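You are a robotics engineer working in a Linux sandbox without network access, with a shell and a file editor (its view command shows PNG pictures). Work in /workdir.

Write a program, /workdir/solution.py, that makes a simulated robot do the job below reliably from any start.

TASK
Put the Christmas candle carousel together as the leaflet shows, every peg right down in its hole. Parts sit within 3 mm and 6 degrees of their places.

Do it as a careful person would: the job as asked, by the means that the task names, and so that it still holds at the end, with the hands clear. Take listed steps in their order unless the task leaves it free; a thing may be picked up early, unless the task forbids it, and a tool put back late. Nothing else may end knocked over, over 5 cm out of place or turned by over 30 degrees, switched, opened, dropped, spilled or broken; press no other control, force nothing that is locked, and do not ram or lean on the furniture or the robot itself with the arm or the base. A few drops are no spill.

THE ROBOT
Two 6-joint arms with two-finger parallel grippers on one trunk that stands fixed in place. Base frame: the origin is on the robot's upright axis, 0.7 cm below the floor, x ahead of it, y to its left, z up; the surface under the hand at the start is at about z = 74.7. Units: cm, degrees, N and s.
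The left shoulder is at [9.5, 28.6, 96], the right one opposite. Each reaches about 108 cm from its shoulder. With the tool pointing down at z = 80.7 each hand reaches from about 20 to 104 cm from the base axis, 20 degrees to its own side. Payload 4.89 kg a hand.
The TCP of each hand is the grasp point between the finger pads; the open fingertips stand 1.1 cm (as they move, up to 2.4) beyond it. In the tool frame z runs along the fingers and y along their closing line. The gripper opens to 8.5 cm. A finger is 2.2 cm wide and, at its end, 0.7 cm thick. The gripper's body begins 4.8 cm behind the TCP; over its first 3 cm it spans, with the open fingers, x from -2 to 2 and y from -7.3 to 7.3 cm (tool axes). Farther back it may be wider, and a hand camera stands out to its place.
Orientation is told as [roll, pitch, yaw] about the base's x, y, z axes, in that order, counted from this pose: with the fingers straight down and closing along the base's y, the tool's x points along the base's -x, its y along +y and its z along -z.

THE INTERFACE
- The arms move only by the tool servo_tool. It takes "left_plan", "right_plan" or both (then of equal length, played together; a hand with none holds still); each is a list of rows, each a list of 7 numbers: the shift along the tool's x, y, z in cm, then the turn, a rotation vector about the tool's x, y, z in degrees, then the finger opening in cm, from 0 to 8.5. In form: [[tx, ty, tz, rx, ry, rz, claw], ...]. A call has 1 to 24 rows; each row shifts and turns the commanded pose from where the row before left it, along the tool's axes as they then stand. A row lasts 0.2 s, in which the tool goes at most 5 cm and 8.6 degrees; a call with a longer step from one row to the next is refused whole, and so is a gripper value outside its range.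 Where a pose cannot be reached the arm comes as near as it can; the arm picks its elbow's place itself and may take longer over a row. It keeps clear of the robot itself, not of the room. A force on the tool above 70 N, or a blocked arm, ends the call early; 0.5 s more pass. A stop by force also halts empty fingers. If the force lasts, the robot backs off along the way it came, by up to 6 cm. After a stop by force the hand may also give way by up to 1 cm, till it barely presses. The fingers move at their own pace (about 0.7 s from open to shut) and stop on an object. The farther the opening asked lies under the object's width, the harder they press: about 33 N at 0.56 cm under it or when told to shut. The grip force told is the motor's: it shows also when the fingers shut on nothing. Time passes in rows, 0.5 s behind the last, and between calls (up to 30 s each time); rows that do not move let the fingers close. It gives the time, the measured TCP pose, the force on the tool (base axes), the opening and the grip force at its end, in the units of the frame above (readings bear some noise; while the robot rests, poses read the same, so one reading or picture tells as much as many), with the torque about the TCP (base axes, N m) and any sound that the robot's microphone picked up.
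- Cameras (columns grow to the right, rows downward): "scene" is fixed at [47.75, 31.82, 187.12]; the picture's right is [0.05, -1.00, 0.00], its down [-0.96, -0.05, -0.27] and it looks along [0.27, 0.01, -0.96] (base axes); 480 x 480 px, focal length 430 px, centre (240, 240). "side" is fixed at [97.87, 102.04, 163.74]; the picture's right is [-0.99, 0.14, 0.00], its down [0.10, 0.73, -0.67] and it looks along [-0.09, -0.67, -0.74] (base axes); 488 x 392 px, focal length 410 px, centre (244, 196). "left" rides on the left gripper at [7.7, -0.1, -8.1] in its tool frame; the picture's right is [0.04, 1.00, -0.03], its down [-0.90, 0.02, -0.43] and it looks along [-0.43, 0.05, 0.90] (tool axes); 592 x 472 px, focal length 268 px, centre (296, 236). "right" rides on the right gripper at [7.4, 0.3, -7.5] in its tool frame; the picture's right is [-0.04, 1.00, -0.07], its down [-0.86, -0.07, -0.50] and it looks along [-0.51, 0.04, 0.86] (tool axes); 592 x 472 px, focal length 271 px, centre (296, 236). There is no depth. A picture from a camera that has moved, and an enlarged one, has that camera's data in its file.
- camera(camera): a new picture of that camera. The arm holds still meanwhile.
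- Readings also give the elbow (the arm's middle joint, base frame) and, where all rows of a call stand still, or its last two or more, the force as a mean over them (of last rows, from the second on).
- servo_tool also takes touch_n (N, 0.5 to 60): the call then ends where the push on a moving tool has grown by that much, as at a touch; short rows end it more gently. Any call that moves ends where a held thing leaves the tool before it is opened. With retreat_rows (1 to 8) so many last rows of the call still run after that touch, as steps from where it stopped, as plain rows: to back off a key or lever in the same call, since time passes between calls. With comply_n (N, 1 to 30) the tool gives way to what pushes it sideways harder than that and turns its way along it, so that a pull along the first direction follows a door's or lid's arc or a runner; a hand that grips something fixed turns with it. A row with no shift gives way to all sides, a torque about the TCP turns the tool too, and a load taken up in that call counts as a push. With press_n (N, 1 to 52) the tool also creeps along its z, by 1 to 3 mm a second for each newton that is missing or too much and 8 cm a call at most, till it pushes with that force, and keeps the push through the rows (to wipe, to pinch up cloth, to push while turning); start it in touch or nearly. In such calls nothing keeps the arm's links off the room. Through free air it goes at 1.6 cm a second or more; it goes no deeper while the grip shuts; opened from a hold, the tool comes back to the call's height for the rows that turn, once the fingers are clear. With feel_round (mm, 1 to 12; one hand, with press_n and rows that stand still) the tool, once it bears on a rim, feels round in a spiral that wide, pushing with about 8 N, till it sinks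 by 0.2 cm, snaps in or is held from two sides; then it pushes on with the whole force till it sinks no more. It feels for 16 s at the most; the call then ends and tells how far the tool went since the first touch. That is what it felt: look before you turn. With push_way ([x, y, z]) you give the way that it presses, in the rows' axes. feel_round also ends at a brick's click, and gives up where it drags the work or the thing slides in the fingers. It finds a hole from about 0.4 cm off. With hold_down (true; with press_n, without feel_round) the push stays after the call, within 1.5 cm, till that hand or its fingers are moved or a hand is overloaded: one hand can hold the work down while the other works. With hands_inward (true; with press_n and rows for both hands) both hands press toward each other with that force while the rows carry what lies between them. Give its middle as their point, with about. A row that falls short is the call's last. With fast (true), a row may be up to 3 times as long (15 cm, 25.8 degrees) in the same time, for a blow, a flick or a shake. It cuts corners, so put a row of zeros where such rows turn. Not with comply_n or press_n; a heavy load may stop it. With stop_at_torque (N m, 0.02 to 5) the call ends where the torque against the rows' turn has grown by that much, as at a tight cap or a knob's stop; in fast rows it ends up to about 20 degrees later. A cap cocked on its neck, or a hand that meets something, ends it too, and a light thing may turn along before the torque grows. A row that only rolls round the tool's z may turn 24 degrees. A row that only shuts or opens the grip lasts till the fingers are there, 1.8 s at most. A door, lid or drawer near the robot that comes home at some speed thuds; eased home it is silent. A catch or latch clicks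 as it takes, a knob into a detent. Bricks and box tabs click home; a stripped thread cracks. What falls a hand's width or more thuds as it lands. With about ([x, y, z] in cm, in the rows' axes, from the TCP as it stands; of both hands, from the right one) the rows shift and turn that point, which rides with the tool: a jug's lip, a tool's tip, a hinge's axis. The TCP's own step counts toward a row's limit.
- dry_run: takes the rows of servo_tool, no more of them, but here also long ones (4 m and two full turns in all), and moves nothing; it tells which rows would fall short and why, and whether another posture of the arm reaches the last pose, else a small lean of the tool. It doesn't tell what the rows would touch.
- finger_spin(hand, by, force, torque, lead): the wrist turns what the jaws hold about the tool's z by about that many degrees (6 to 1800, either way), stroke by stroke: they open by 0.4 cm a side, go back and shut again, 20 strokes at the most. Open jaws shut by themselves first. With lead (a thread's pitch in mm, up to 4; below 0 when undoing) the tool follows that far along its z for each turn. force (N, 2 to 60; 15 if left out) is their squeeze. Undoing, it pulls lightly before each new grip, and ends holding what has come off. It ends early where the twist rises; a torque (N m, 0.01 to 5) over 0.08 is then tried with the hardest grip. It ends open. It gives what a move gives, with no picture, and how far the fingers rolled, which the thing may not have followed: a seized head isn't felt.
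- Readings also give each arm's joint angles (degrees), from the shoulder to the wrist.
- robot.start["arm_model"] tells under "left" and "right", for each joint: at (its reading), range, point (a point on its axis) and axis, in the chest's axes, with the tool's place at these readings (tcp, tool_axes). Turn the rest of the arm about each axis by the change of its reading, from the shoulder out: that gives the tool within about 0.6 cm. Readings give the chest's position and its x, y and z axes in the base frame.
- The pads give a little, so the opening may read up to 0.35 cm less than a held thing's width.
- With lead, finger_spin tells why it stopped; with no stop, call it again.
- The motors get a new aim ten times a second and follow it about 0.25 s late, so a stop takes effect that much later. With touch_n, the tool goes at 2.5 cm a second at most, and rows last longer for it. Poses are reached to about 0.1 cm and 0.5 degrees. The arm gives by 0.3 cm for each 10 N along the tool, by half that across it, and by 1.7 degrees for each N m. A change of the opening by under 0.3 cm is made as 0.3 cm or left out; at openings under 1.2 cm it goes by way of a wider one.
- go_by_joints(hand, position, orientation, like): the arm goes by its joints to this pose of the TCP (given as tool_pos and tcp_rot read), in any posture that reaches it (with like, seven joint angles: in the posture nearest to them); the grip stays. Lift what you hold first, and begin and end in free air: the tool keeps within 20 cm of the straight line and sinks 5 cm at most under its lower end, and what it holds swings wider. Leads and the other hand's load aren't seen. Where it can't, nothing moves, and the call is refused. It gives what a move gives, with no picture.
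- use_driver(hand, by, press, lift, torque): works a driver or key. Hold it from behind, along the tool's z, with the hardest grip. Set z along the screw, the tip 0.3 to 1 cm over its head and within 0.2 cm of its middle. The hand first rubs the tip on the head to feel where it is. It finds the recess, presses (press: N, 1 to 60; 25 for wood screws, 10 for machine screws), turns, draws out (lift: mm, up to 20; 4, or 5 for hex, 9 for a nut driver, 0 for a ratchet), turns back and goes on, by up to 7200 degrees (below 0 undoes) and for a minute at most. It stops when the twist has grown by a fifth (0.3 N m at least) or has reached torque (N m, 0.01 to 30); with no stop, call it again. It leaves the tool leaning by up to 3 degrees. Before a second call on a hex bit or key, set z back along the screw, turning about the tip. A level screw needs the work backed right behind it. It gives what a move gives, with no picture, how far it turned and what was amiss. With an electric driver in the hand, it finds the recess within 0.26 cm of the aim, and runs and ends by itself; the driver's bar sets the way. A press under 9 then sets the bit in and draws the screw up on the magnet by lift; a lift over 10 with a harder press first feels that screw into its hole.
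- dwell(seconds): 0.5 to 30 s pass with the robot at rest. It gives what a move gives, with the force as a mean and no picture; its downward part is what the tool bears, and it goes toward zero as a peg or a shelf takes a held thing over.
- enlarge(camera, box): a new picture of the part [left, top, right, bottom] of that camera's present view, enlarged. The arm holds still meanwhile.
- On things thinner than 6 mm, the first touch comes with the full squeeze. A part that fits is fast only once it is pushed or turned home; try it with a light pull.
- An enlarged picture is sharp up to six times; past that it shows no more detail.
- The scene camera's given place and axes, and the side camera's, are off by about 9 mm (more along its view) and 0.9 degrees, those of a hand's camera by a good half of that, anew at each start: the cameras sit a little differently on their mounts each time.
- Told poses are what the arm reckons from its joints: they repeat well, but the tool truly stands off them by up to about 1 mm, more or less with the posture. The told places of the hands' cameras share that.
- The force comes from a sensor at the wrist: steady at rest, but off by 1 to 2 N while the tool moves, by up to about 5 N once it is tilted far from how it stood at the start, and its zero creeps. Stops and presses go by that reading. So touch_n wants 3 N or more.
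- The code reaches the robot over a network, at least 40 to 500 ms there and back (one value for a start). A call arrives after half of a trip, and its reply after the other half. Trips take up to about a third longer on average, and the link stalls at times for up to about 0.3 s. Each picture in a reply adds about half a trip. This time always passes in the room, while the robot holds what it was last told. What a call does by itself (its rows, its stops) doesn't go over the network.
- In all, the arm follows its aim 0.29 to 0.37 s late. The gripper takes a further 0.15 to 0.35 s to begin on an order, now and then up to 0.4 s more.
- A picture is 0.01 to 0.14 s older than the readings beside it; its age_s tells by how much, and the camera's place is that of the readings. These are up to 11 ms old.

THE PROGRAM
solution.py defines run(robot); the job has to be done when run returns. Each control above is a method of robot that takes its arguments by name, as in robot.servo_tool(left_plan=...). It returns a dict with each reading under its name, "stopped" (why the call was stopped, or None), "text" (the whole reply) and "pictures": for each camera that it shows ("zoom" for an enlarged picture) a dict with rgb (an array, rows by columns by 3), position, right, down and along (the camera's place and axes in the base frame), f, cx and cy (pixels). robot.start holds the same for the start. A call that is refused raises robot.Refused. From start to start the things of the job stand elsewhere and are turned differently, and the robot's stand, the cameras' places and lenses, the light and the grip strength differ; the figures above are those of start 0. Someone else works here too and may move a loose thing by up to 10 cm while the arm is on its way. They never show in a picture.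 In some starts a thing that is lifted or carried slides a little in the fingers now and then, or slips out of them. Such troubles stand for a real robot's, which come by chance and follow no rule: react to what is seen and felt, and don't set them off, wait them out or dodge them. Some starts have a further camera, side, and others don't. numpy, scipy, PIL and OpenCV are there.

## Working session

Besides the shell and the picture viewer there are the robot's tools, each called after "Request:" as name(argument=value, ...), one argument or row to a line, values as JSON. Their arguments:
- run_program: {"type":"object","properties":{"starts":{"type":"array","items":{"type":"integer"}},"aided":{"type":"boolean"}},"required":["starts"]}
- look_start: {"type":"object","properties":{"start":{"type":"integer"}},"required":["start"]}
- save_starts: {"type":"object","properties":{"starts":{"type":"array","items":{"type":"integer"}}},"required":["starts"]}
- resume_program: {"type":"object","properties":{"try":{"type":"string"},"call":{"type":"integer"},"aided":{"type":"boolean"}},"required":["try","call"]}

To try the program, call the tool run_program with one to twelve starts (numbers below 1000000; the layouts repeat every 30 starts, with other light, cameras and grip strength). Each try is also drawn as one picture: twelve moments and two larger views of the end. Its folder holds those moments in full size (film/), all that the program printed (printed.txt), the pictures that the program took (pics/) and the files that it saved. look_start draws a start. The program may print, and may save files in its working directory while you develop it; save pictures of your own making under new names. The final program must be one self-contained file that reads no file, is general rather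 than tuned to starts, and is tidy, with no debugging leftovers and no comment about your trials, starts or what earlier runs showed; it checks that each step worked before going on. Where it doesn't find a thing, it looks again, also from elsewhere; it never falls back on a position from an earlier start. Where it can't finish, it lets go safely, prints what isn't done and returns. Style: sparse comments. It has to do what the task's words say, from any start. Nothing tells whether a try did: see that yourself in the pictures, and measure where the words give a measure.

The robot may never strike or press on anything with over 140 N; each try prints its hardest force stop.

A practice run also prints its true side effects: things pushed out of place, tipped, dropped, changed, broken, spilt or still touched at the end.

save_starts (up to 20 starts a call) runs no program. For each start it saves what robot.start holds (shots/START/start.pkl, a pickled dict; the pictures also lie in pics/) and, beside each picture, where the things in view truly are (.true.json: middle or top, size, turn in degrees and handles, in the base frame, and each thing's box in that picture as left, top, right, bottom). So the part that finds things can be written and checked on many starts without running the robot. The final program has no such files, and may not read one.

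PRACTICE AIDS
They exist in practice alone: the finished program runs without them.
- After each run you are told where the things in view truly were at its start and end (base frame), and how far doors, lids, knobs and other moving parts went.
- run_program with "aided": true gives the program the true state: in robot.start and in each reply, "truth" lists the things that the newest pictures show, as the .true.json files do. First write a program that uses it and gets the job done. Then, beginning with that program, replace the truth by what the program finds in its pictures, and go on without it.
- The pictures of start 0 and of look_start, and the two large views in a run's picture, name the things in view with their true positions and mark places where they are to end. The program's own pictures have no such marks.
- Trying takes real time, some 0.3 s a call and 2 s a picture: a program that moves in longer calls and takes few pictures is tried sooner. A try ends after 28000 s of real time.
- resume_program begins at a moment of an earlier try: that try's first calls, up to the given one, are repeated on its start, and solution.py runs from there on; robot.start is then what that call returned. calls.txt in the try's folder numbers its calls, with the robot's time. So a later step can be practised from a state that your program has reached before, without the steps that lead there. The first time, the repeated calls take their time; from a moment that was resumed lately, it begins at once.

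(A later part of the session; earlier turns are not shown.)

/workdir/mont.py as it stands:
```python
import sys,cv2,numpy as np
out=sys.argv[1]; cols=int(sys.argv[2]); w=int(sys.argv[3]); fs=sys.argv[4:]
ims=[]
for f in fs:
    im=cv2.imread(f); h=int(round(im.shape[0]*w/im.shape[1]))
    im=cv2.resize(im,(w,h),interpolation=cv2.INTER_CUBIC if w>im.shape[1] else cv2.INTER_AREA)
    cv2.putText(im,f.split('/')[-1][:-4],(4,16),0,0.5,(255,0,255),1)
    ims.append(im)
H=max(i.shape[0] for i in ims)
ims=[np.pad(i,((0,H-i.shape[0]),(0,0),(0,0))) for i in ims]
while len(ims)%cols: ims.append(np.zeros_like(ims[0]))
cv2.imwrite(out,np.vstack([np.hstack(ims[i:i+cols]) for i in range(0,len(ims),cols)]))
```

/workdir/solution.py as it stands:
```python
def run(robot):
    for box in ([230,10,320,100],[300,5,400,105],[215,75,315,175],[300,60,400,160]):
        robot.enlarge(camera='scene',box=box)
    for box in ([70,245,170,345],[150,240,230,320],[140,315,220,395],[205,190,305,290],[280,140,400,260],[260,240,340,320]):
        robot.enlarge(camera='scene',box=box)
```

View /workdir/v/r1.png

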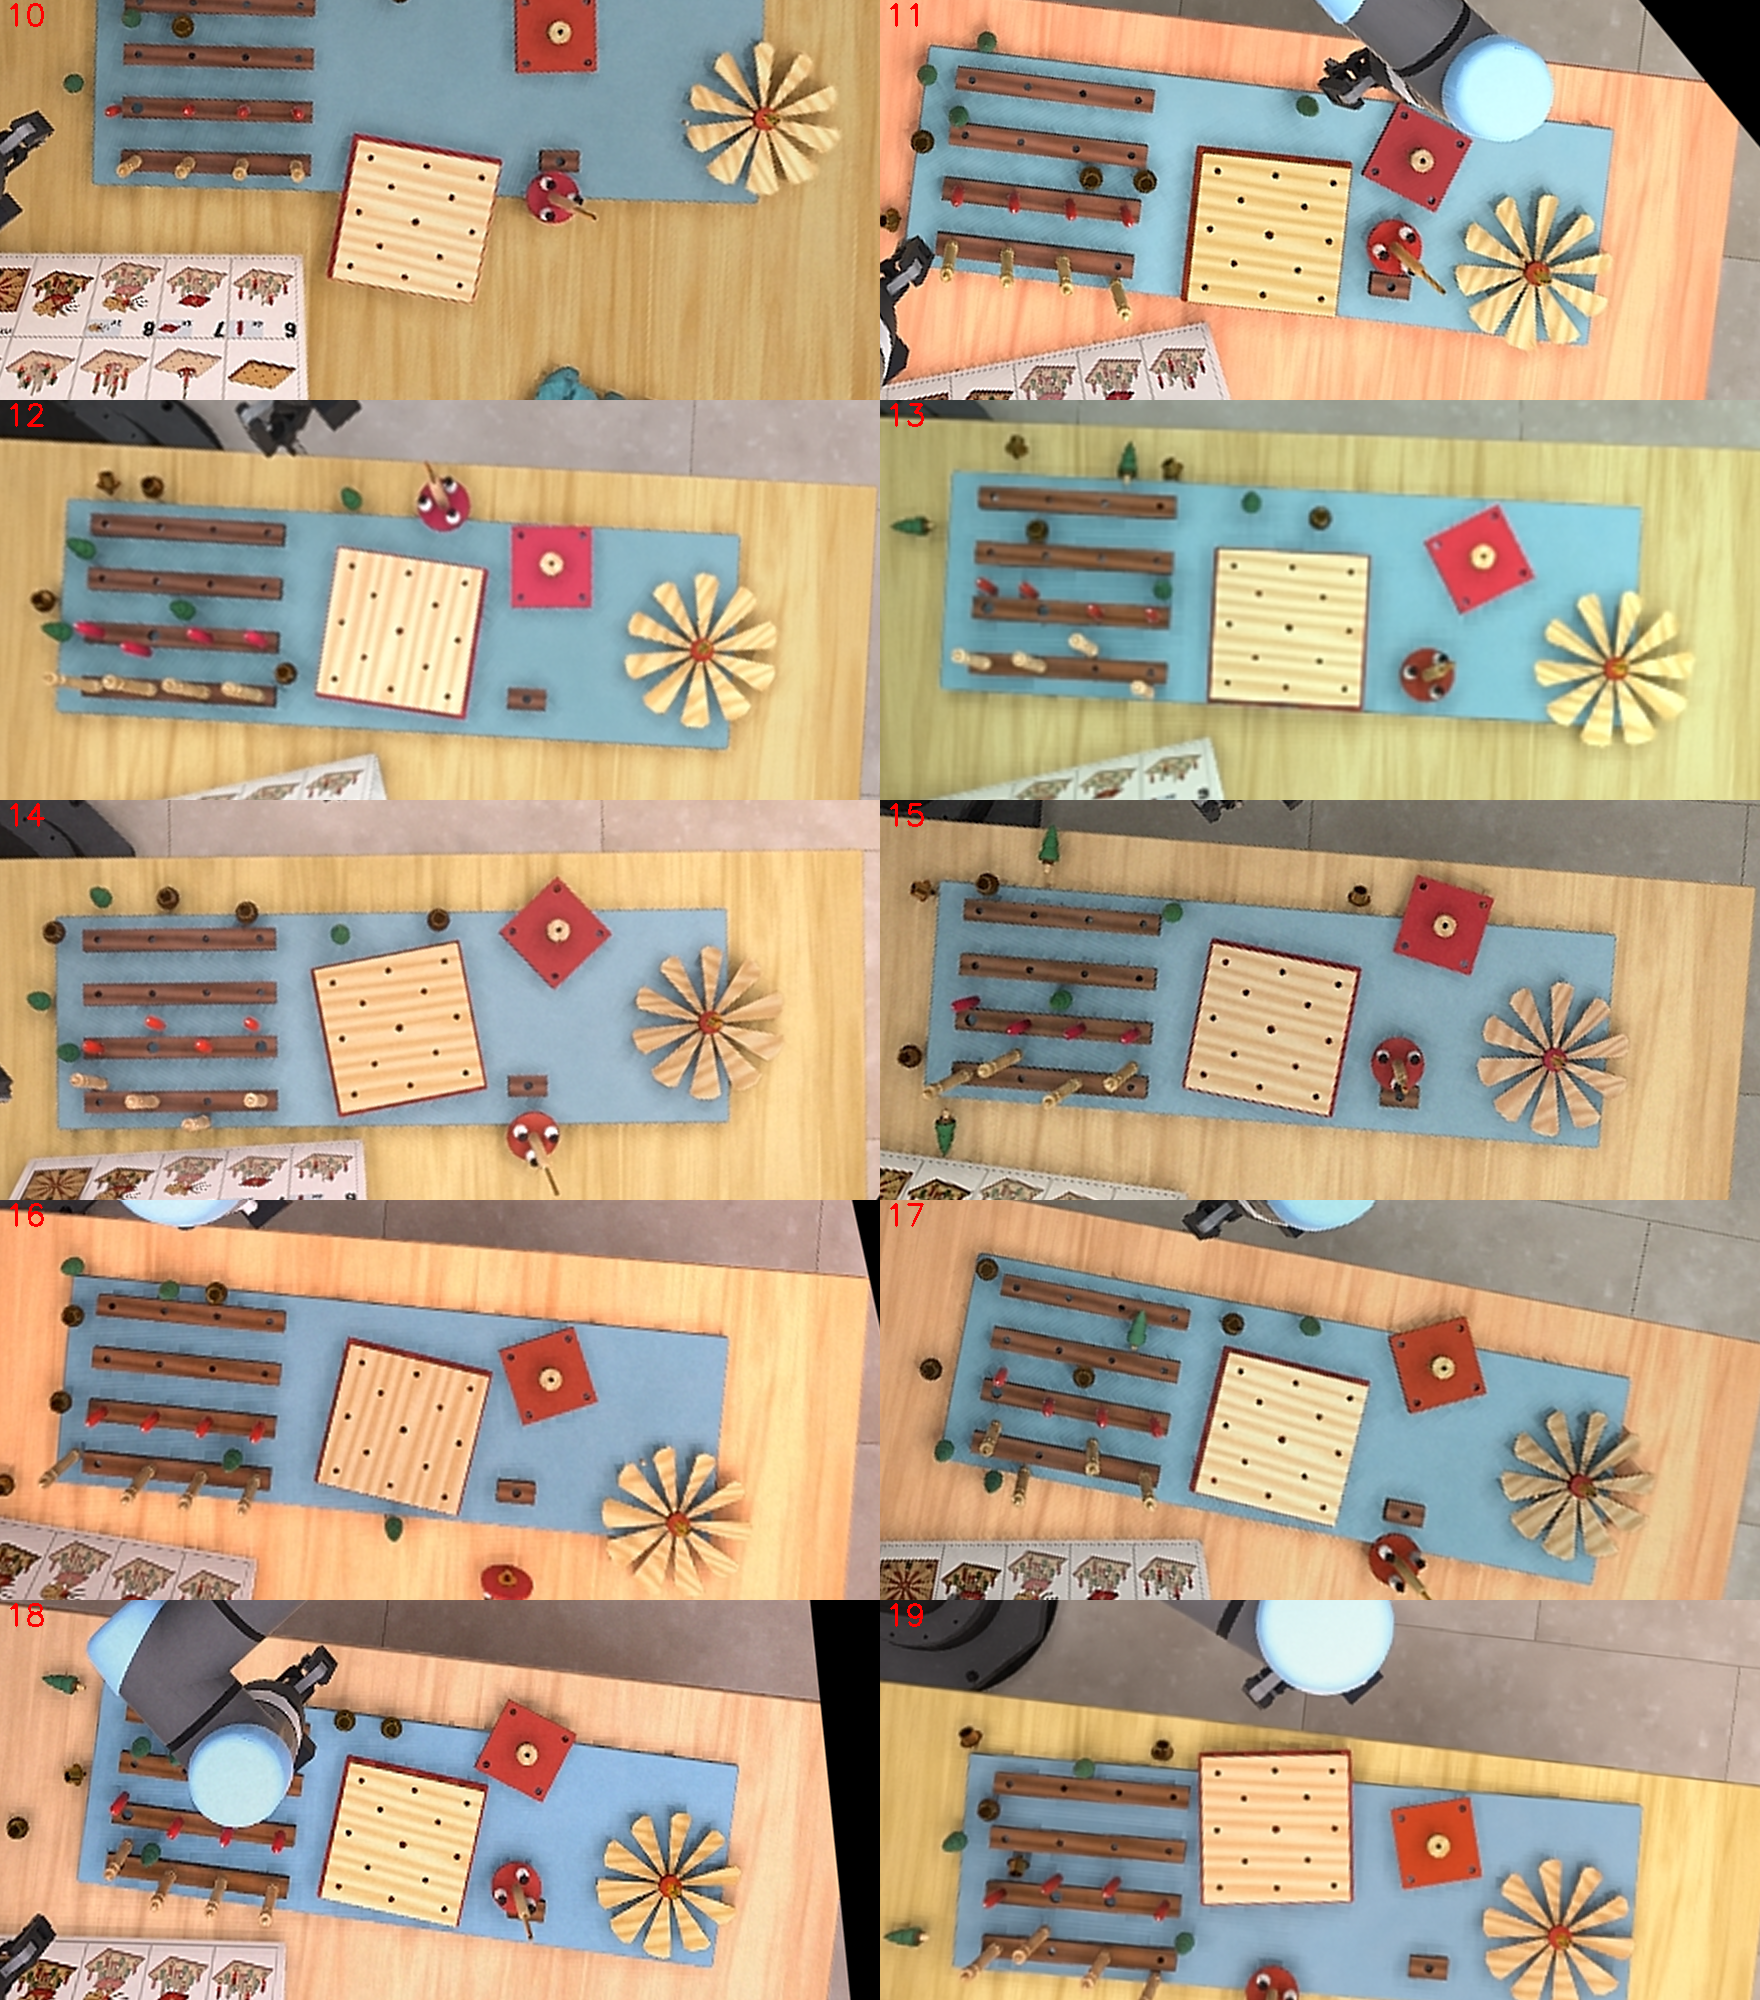

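View /workdir/v/r2.png

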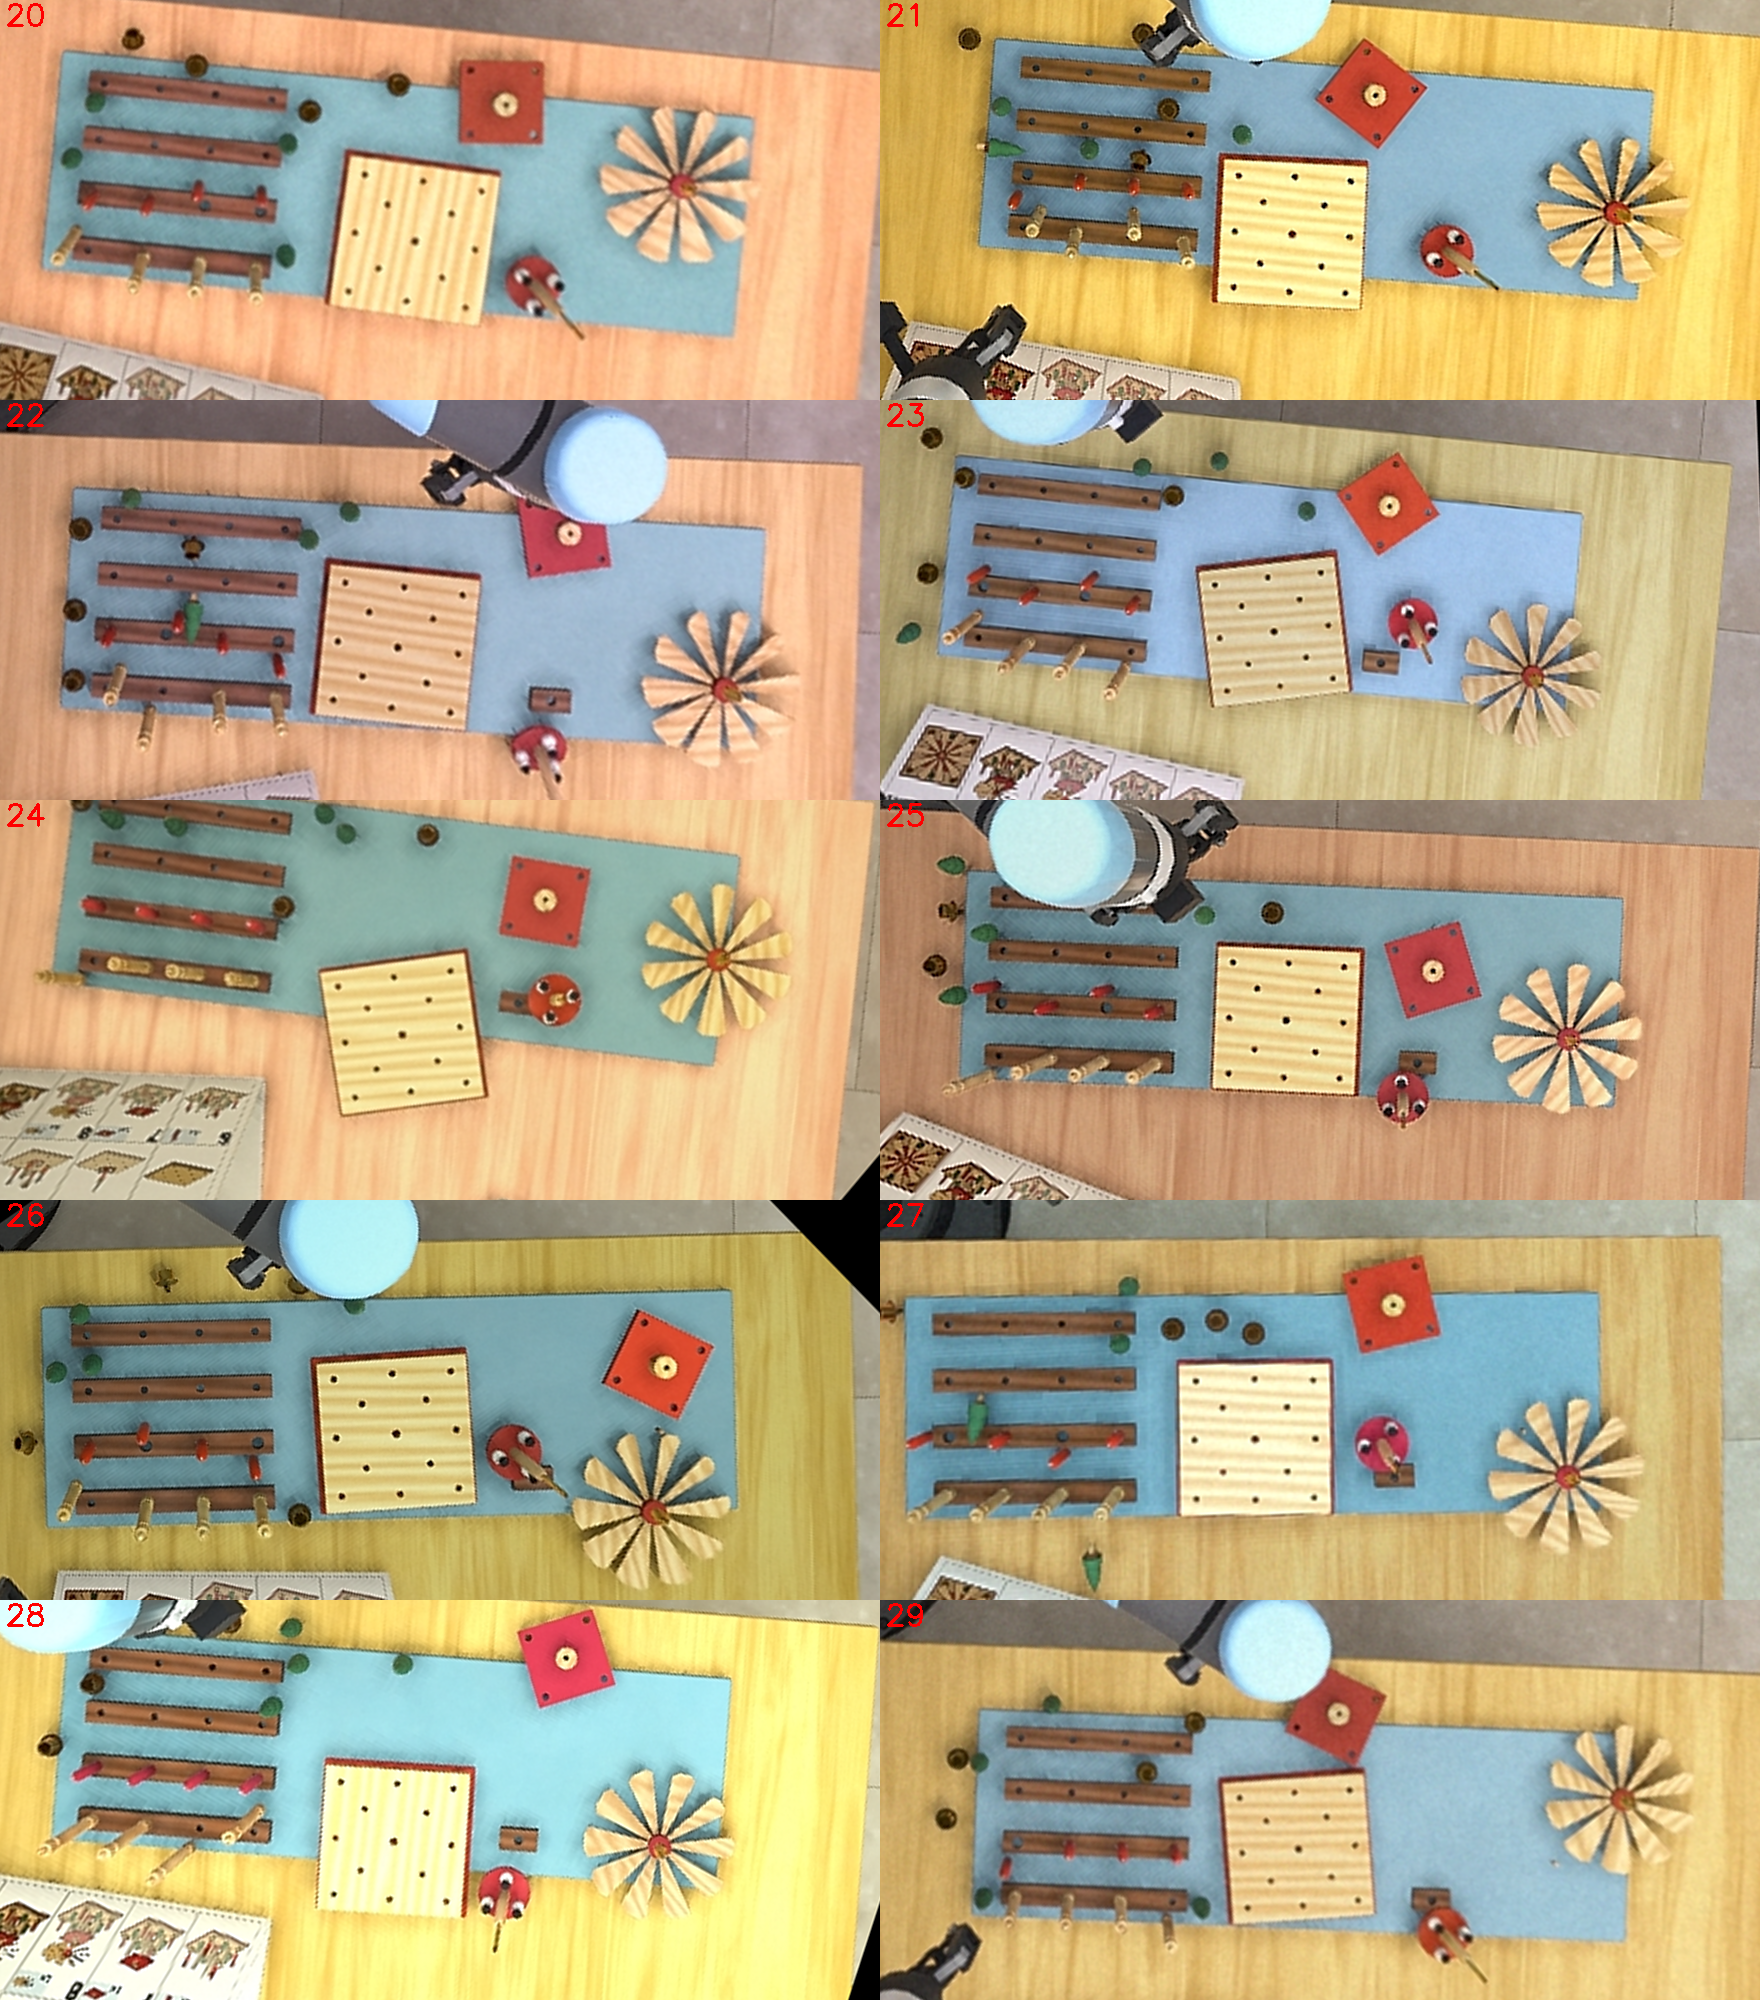

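```bash
cd /workdir; mkdir -p dev; cat > dev/basic.py <<'E'
import time, pickle, os
import numpy as np, cv2
from scipy.spatial.transform import Rotation as Rot
R0=np.diag([-1.,1,-1])
def rv(v): return Rot.from_rotvec(np.radians(v)).as_matrix()
def unit(v): v=np.asarray(v,float); return v/np.linalg.norm(v)
class B:
    def __init__(s,robot):
        s.r=robot; s.last=dict(robot.start); s.claw={'left':8.5,'right':8.5}; s.n=0; s.log=[]
    def call(s,name,**k):
        t=time.time(); o=getattr(s.r,name)(**k); s.n+=1
        s.last.update(o)
        s.log.append((s.n,name,k,{a:b for a,b in o.items() if a!='pictures'}))
        print(s.n,name,{a:b for a,b in k.items() if 'plan' not in a},'real %.1f'%(time.time()-t),'t',o.get('time_s'),list(o.get('pictures',{})),o.get('stopped'),o.get('left_tool_pos'),o.get('left_tcp_rot'),o.get('left_ft_force'),o.get('left_width'),o.get('left_grip_force'))
        return o
    def pose(s,h='left'):
        return np.array(s.last[h+'_tool_pos']),Rot.from_euler('xyz',s.last[h+'_tcp_rot'],degrees=True).as_matrix()@R0
    def go(s,p,R,h='left'):
        return s.call('go_by_joints',hand=h,position=[float(x) for x in p],orientation=[float(x) for x in Rot.from_matrix(R@R0).as_euler('xyz',degrees=True)])
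    def move(s,p=None,R=None,claw=None,h='left',step=4.5,**k):
        p0,Ra=s.pose(h)
        p=p0 if p is None else np.array(p,float); R=Ra if R is None else R
        if claw is not None: s.claw[h]=claw
        w=np.degrees(Rot.from_matrix(Ra.T@R).as_rotvec())
        n=int(max(1,np.ceil(np.linalg.norm(p-p0)/step),np.ceil(np.linalg.norm(w)/8)))
        rows=[[*map(float,(Ra@rv(w*i/n)).T@(p-p0)/n),*map(float,w/n),s.claw[h]] for i in range(n)]
        for i in range(0,n,24): o=s.call('servo_tool',**{h+'_plan':rows[i:i+24]},**k)
        return o
    def save(s): pickle.dump(s.log,open('log.pkl','wb'))
    def zoom(s,cam,P,rad):
        if cam in('left','right'):
            st=s.r.start; c=st['pictures'][cam]; Rs=Rot.from_euler('xyz',st[cam+'_tcp_rot'],degrees=True).as_matrix()@R0
            p,R=s.pose(cam); M=R@Rs.T; pos=p+M@(c['position']-st[cam+'_tool_pos']); A=np.array([c['right'],c['down'],c['along']])@M.T
        else:
            c=s.r.start['pictures'][cam]; pos=c['position']; A=np.array([c['right'],c['down'],c['along']])
        q=A@(np.array(P)-pos); u=q[:2]/q[2]*c['f']+[c['cx'],c['cy']]; r=rad*c['f']/q[2]
        H,W=c['rgb'].shape[:2]
        box=[int(max(0,u[0]-r)),int(max(0,u[1]-r)),int(min(W,u[0]+r)),int(min(H,u[1]+r))]
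        return s.call('enlarge',camera=cam,box=box)
def down(yaw): return rv([0,0,yaw])@R0
E
cat dev/basic.py - > solution.py <<'E'
def run(robot):
    b=B(robot); print(os.getcwd())
    T=robot.start['truth']; print(len(T),T[0])
    o=b.move([78,27,96],down(0)); print(o['text']); print(o.keys())
    o=b.go([80,27,92],down(-60)); print(o['text'])
    o=b.call('camera',camera='left'); print(o['text'])
    b.zoom('left',[80.6,27,77.6],12)
    b.go([80,27,92],down(60)); b.zoom('left',[80.6,27,77.6],12)
    b.go([80,27,92],down(150)); b.zoom('left',[80.6,27,77.6],12)
    b.go([80,27,92],down(60))
    b.go([74,27,88],rv([0,-30,0])@down(0)); b.zoom('left',[80.6,27,77.6],12)
    b.go([72,20,97],down(0));
    # observer looks along +y, camera above
    Rr=np.array([[0,0.5,0.866],[1,0,0],[0,0.866,-0.5]]).T
    o=b.go([58,-8,103],Rr,'right'); print(o['text'])
    b.move([76.5,11.7,92],down(0),claw=4)
    b.move([76.5,11.7,85.5]); b.move(claw=0)
    b.move([76.5,11.7,101]); b.move([60,12,101])
    b.zoom('right',[60,12,97],8); b.zoom('right',[60,12,92.5],3); b.zoom('right',[60,12,102],3); b.zoom('left',[60,12,96],5)
    b.save()
E
```

```text
(no output)
```

Request:
run_program(
  starts=[5],
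  aided=true,
)

```text
start 5: the program ran to its end; ended at 32 s after 22 calls; force stops 0; side effects: cc pillar0 is still touched; picture: runs/004_start5/film.png
truly, at the start (base frame, cm): carousel fan middle [107.0, 52.9, 78.1], turned -156.0 degrees; carousel roof middle [85.3, 47.7, 77.0], turned 35.0 degrees; snowman turntable middle [86.4, 59.8, 84.0], turned 19.0 degrees; carousel base middle [80.6, 27.0, 76.7], turned -130.0 degrees; carousel pillar middle [76.5, 11.7, 81.9], turned -51.0 degrees; candle holder middle [67.1, 39.4, 76.0], turned -160.0 degrees; carousel candle middle [71.4, 16.0, 78.9], turned 2.0 degrees; wooden fir tree middle [92.4, 42.0, 78.8], turned -99.0 degrees; carousel pillar middle [72.3, 6.6, 81.9], turned 157.0 degrees; candle holder middle [63.3, 30.0, 77.1], turned 83.0 degrees; carousel candle middle [67.2, 10.8, 78.9], turned -32.0 degrees; wooden fir tree middle [76.6, 4.9, 77.7], turned 111.0 degrees; carousel pillar middle [68.0, 1.5, 81.9], turned -130.0 degrees; candle holder middle [57.6, 29.3, 75.7], turned -25.0 degrees; carousel candle middle [62.9, 5.7, 78.9], turned -83.0 degrees; wooden fir tree middle [82.2, 11.8, 77.7], turned 53.0 degrees
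truly, at the end (base frame, cm): carousel fan middle [107.0, 52.9, 78.1], turned -156.0 degrees; carousel roof middle [85.3, 47.7, 77.0], turned 35.0 degrees; snowman turntable middle [86.4, 59.8, 84.0], turned 19.0 degrees; carousel base middle [80.6, 27.0, 76.7], turned -130.0 degrees; carousel pillar middle [60.1, 12.0, 97.3], turned -51.0 degrees; candle holder middle [67.1, 39.4, 76.0], turned -160.0 degrees; carousel candle middle [71.4, 16.0, 78.9], turned 2.0 degrees; wooden fir tree middle [92.4, 42.0, 78.8], turned -99.0 degrees; carousel pillar middle [72.3, 6.6, 81.9], turned 157.0 degrees; candle holder middle [63.3, 30.0, 77.1], turned 83.0 degrees; carousel candle middle [67.2, 10.8, 78.9], turned -32.0 degrees; wooden fir tree middle [76.6, 4.9, 77.7], turned 111.0 degrees; carousel pillar middle [68.0, 1.5, 81.9], turned -130.0 degrees; candle holder middle [57.6, 29.3, 75.7], turned -25.0 degrees; carousel candle middle [62.9, 5.7, 78.9], turned -83.0 degrees; wooden fir tree middle [82.2, 11.8, 77.7], turned 53.0 degrees
.0, 27.0, 92.0], 'orientation': [0.0, 0.0, 59.99999999999999]} real 2.1 t 14.4 [] None [80.0, 27.01, 91.99] [-0.2, 0.1, 59.9] [0.4, 0.1, 0.4] 8.53 0.1
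10 go_by_joints {'hand': 'left', 'position': [74.0, 27.0, 88.0], 'orientation': [0.0, -29.999999999999993, 0.0]} real 1.8 t 16.7 [] None [74.01, 27.02, 88.05] [0.1, -29.9, -0.2] [-0.7, -0.5, -0.3] 8.53 0.1
11 enlarge {'camera': 'left', 'box': [161, 66, 446, 351]} real 0.6 t None ['zoom'] None None None None None None
12 go_by_joints {'hand': 'left', 'position': [72.0, 20.0, 97.0], 'orientation': [0.0, 0.0, 0.0]} real 1.7 t 19.1 [] None [72.0, 19.94, 97.05] [-0.1, -0.2, -0.1] [0.6, 0.1, -0.2] 8.53 0.1
13 go_by_joints {'hand': 'right', 'position': [58.0, -8.0, 103.0], 'orientation': [0.0, 59.99927221917264, -90.0]} real 1.7 t 21.5 [] None [72.02, 19.97, 97.02] [-0.1, -0.2, -0.1] [0.2, 0.4, 0.0] 8.53 0.1
time_s: 21.5
left_tool_pos: [72.02, 19.97, 97.02]
left_tcp_rot: [-0.1, -0.2, -0.1]
left_ft_force: [0.2, 0.4, 0.0]
left_moment: [-0.06, 0.05, 0.01]
left_width: 8.53
left_grip_force: 0.1
left_joint angles: [7.3, 29.4, 0.0, 78.2, 107.8, 89.9, 7.3]
left_elbow: [26.6, 38.6, 132.99]
right_tool_pos: [58.0, -8.04, 103.03]
right_tcp_rot: [-0.2, 59.9, -90.4]
right_ft_force: [0.5, -0.1, -1.4]
right_moment: [0.2, 0.06, 0.03]
right_width: 8.53
right_grip_force: 0.1
right_joint angles: [-0.4, 12.9, 0.0, 111.5, 124.1, 30.1, 89.6]
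right_elbow: [15.5, -41.4, 137.39]
chest position: [0.0, 0.01, 96.0]
chest axes: [[1.0, 0.0, 0.0], [0.0, 1.0, 0.0], [0.0, 0.0, 1.0]]
14 servo_tool {} real 1.6 t 23.5 [] None [76.46, 11.76, 91.9] [0.1, 0.2, 0.0] [0.0, 0.1, -0.1] 4.0 0.1
15 servo_tool {} real 0.9 t 24.7 [] None [76.51, 11.68, 85.52] [0.1, 0.2, 0.0] [-0.1, 0.0, 0.6] 4.0 0.1
16 servo_tool {} real 2.5 t 26.6 [] None [76.51, 11.69, 85.54] [0.1, 0.2, 0.0] [-0.1, 0.2, 0.5] 1.45 54.0
17 servo_tool {} real 2.6 t 28.2 [] None [76.47, 11.69, 101.04] [0.1, 0.2, 0.0] [0.1, 0.1, 0.2] 1.45 53.0
18 servo_tool {} real 3.1 t 30.7 [] None [60.11, 12.02, 100.95] [0.1, 0.2, 0.0] [-0.1, -0.1, 0.1] 1.45 53.8
19 enlarge {'camera': 'right', 'box': [260, 91, 406, 237]} real 0.7 t None ['zoom'] None None None None None None
20 enlarge {'camera': 'right', 'box': [304, 170, 352, 218]} real 0.6 t None ['zoom'] None None None None None None
21 enlarge {'camera': 'right', 'box': [307, 87, 371, 151]} real 0.7 t None ['zoom'] None None None None None None
22 enlarge {'camera': 'left', 'box': [224, 160, 397, 333]} real 0.6 t None ['zoom'] None None None None None None
```

```bash
cd /workdir; d=$(ls -d runs/* | tail -1); cat $d/printed.txt; ls $d $d/pics
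```

```text
/workdir/runs/004_start5
16 {'name': 'carousel fan', 'centre': [107.0, 52.9, 78.1], 'size': [18.6, 18.2, 4.7], 'yaw': -156.0, 'tilt': 0, 'foot_top_z': [75.8, 80.5]}
1 servo_tool {} real 1.7 t 2.2 [] None [77.99, 26.91, 95.96] [0.1, 0.2, 0.2] [-0.4, 0.4, 0.0] 8.53 0.1
time_s: 2.2
left_tool_pos: [77.99, 26.91, 95.96]
left_tcp_rot: [0.1, 0.2, 0.2]
left_ft_force: [-0.4, 0.4, 0.0]
left_moment: [-0.06, -0.06, -0.01]
left_width: 8.53
left_grip_force: 0.1
left_joint angles: [1.3, 35.5, 0.0, 70.0, 105.2, 90.1, 1.5]
left_elbow: [30.6, 40.7, 130.6]
right_tool_pos: [55.29, -9.28, 101.69]
right_tcp_rot: [0.1, -0.1, 0.1]
right_ft_force: [0.3, 0.2, -0.2]
right_moment: [-0.03, 0.04, 0.01]
right_width: 8.53
right_grip_force: 0.1
right_joint angles: [20.5, 13.7, 0.0, 93.2, 107.0, 90.0, 20.4]
right_elbow: [15.2, -37.78, 137.29]
left joints allow a turn about the tool's z of: [170.0, -170.0]
chest position: [-0.02, -0.0, 96.0]
chest axes: [[1.0, -0.0002, 0.0001], [0.0002, 1.0, 0.0001], [-0.0001, -0.0001, 1.0]]
dict_keys(['stopped', 'text', 'time_s', 'left_tool_pos', 'left_tcp_rot', 'left_ft_force', 'left_moment', 'left_width', 'left_grip_force', 'left_joint angles', 'left_elbow', 'right_tool_pos', 'right_tcp_rot', 'right_ft_force', 'right_moment', 'right_width', 'right_grip_force', 'right_joint angles', 'right_elbow', "left joints allow a turn about the tool's z of", 'chest position', 'chest axes', 'truth', 'pictures'])
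2 go_by_joints {'hand': 'left', 'position': [80.0, 27.0, 92.0], 'orientation': [0.0, 0.0, -59.99999999999999]} real 1.7 t 4.4 [] None [80.01, 27.05, 91.99] [0.2, 0.2, -60.1] [0.1, 0.2, 0.4] 8.53 0.0
time_s: 4.4
left_tool_pos: [80.01, 27.05, 91.99]
left_tcp_rot: [0.2, 0.2, -60.1]
left_ft_force: [0.1, 0.2, 0.4]
left_moment: [-0.02, 0.03, 0.02]
left_width: 8.53
left_grip_force: 0.0
left_joint angles: [1.3, 39.7, 0.0, 68.9, 108.6, 90.2, -58.8]
left_elbow: [33.09, 40.69, 128.7]
right_tool_pos: [55.3, -9.26, 101.68]
right_tcp_rot: [0.1, -0.1, 0.1]
right_ft_force: [0.2, 0.1, -0.1]
right_moment: [-0.02, 0.03, 0.01]
right_width: 8.53
right_grip_force: 0.0
right_joint angles: [20.5, 13.7, 0.0, 93.2, 107.0, 90.0, 20.4]
right_elbow: [15.2, -37.78, 137.29]
chest position: [-0.01, 0.01, 96.0]
chest axes: [[1.0, 0.0, 0.0], [0.0, 1.0, 0.0], [0.0, 0.0, 1.0]]
3 camera {'camera': 'left'} real 0.6 t None ['left'] None None None None None None
taken
4 enlarge {'camera': 'left', 'box': [175, 67, 439, 331]} real 0.6 t None ['zoom'] None None None None None None
5 go_by_joints {'hand': 'left', 'position': [80.0, 27.0, 92.0], 'orientation': [0.0, 0.0, 59.99999999999999]} real 2.6 t 8.3 [] None [80.0, 27.02, 91.96] [0.1, 0.0, 60.1] [0.3, 0.0, -0.1] 8.53 0.1
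6 enlarge {'camera': 'left', 'box': [164, 66, 429, 331]} real 0.6 t None ['zoom'] None None None None None None
7 go_by_joints {'hand': 'left', 'position': [80.0, 27.0, 92.0], 'orientation': [0.0, 0.0, 150.0]} real 2.4 t 11.3 [] None [80.0, 27.02, 91.99] [-0.1, 0.0, 150.2] [0.2, 0.5, -0.1] 8.53 0.1
8 enlarge {'camera': 'left', 'box': [165, 55, 433, 324]} real 0.5 t None ['zoom'] None None None None None None
9 go_by_joints {'hand': 'left', 'position': [80.0, 27.0, 92.0], 'orientation': [0.0, 0.0, 59.99999999999999]} real 2.1 t 14.4 [] None [80.0, 27.01, 91.99] [-0.2, 0.1, 59.9] [0.4, 0.1, 0.4] 8.53 0.1
10 go_by_joints {'hand': 'left', 'position': [74.0, 27.0, 88.0], 'orientation': [0.0, -29.999999999999993, 0.0]} real 1.8 t 16.7 [] None [74.01, 27.02, 88.05] [0.1, -29.9, -0.2] [-0.7, -0.5, -0.3] 8.53 0.1
11 enlarge {'camera': 'left', 'box': [161, 66, 446, 351]} real 0.6 t None ['zoom'] None None None None None None
12 go_by_joints {'hand': 'left', 'position': [72.0, 20.0, 97.0], 'orientation': [0.0, 0.0, 0.0]} real 1.7 t 19.1 [] None [72.0, 19.94, 97.05] [-0.1, -0.2, -0.1] [0.6, 0.1, -0.2] 8.53 0.1
13 go_by_joints {'hand': 'right', 'position': [58.0, -8.0, 103.0], 'orientation': [0.0, 59.99927221917264, -90.0]} real 1.7 t 21.5 [] None [72.02, 19.97, 97.02] [-0.1, -0.2, -0.1] [0.2, 0.4, 0.0] 8.53 0.1
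time_s: 21.5
left_tool_pos: [72.02, 19.97, 97.02]
left_tcp_rot: [-0.1, -0.2, -0.1]
left_ft_force: [0.2, 0.4, 0.0]
left_moment: [-0.06, 0.05, 0.01]
left_width: 8.53
left_grip_force: 0.1
left_joint angles: [7.3, 29.4, 0.0, 78.2, 107.8, 89.9, 7.3]
left_elbow: [26.6, 38.6, 132.99]
right_tool_pos: [58.0, -8.04, 103.03]
right_tcp_rot: [-0.2, 59.9, -90.4]
right_ft_force: [0.5, -0.1, -1.4]
right_moment: [0.2, 0.06, 0.03]
right_width: 8.53
right_grip_force: 0.1
right_joint angles: [-0.4, 12.9, 0.0, 111.5, 124.1, 30.1, 89.6]
right_elbow: [15.5, -41.4, 137.39]
chest position: [0.0, 0.01, 96.0]
chest axes: [[1.0, 0.0, 0.0], [0.0, 1.0, 0.0], [0.0, 0.0, 1.0]]
14 servo_tool {} real 1.6 t 23.5 [] None [76.46, 11.76, 91.9] [0.1, 0.2, 0.0] [0.0, 0.1, -0.1] 4.0 0.1
15 servo_tool {} real 0.9 t 24.7 [] None [76.51, 11.68, 85.52] [0.1, 0.2, 0.0] [-0.1, 0.0, 0.6] 4.0 0.1
16 servo_tool {} real 2.5 t 26.6 [] None [76.51, 11.69, 85.54] [0.1, 0.2, 0.0] [-0.1, 0.2, 0.5] 1.45 54.0
17 servo_tool {} real 2.6 t 28.2 [] None [76.47, 11.69, 101.04] [0.1, 0.2, 0.0] [0.1, 0.1, 0.2] 1.45 53.0
18 servo_tool {} real 3.1 t 30.7 [] None [60.11, 12.02, 100.95] [0.1, 0.2, 0.0] [-0.1, -0.1, 0.1] 1.45 53.8
19 enlarge {'camera': 'right', 'box': [260, 91, 406, 237]} real 0.7 t None ['zoom'] None None None None None None
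20 enlarge {'camera': 'right', 'box': [304, 170, 352, 218]} real 0.6 t None ['zoom'] None None None None None None
21 enlarge {'camera': 'right', 'box': [307, 87, 371, 151]} real 0.7 t None ['zoom'] None None None None None None
22 enlarge {'camera': 'left', 'box': [224, 160, 397, 333]} real 0.6 t None ['zoom'] None None None None None None
runs/004_start5:
calls.txt
film
film.png
log.pkl
pics
printed.txt
solution.py

runs/004_start5/pics:
000_left.json
000_left.png
000_right.json
000_right.png
000_scene.json
000_scene.png
000_side.json
000_side.png
003_left.json
003_left.png
004_zoom.json
004_zoom.png
007_zoom.json
007_zoom.png
009_zoom.json
009_zoom.png
013_zoom.json
013_zoom.png
023_zoom.json
023_zoom.png
024_zoom.json
024_zoom.png
025_zoom.json
025_zoom.png
026_zoom.json
026_zoom.png
```

```bash
cd /workdir; d=runs/004_start5/pics; python3 mont.py v/a.png 3 600 $d/003_left.png $d/*zoom.png; python3 -c "
import cv2,glob
for f in sorted(glob.glob('$d/*zoom.png')): print(cv2.imread(f).shape, open(f[:-3]+'json').read())"
```

```text
(472, 592, 3) {"position": [75.6, 33.26, 99.91], "right": [0.9016, 0.4312, 0.0336], "down": [0.3687, -0.8069, 0.4614], "along": [0.226, -0.4036, -0.8865], "f": 460.9, "cx": 276.3, "cy": 302.2, "age_s": 0.047}
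(472, 592, 3) {"position": [76.79, 20.01, 99.84], "right": [-0.8246, 0.5647, 0.0336], "down": [0.5131, 0.7214, 0.4652], "along": [0.2385, 0.4008, -0.8846], "f": 459.2, "cx": 295.1, "cy": 302.8, "age_s": 0.053}
(472, 592, 3) {"position": [86.96, 23.77, 99.9], "right": [-0.5623, -0.8264, 0.0282], "down": [-0.7247, 0.509, 0.4644], "along": [-0.3981, 0.2408, -0.8851], "f": 452.3, "cx": 290.7, "cy": 317.6, "age_s": 0.054}
(472, 592, 3) {"position": [63.45, 26.33, 91.09], "right": [0.053, 0.9963, 0.0671], "down": [0.5337, -0.085, 0.8414], "along": [0.8441, -0.0087, -0.5362], "f": 426.9, "cx": 283.6, "cy": 281.5, "age_s": 0.051}
(472, 592, 3) {"position": [58.22, -10.45, 113.41], "right": [0.9947, 0.103, -0.0014], "down": [0.0815, -0.7952, -0.6007], "along": [-0.0629, 0.5974, -0.7995], "f": 779.4, "cx": 176.4, "cy": 468.8, "age_s": 0.047}
(472, 592, 3) {"position": [58.22, -10.45, 113.41], "right": [0.9947, 0.103, -0.0013], "down": [0.0816, -0.7952, -0.6007], "along": [-0.0629, 0.5974, -0.7994], "f": 2370.8, "cx": -18.7, "cy": 649.0, "age_s": 0.027}
(472, 592, 3) {"position": [58.22, -10.46, 113.41], "right": [0.9947, 0.103, -0.0013], "down": [0.0816, -0.7952, -0.6007], "along": [-0.0629, 0.5974, -0.7994], "f": 1778.1, "cx": -21.1, "cy": 1098.9, "age_s": 0.025}
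(472, 592, 3) {"position": [52.47, 11.3, 108.88], "right": [0.077, 0.9965, 0.0327], "down": [0.8834, -0.0834, 0.4612], "along": [0.4622, -0.0067, -0.8867], "f": 703.4, "cx": 256.4, "cy": 207.4, "age_s": 0.036}
```

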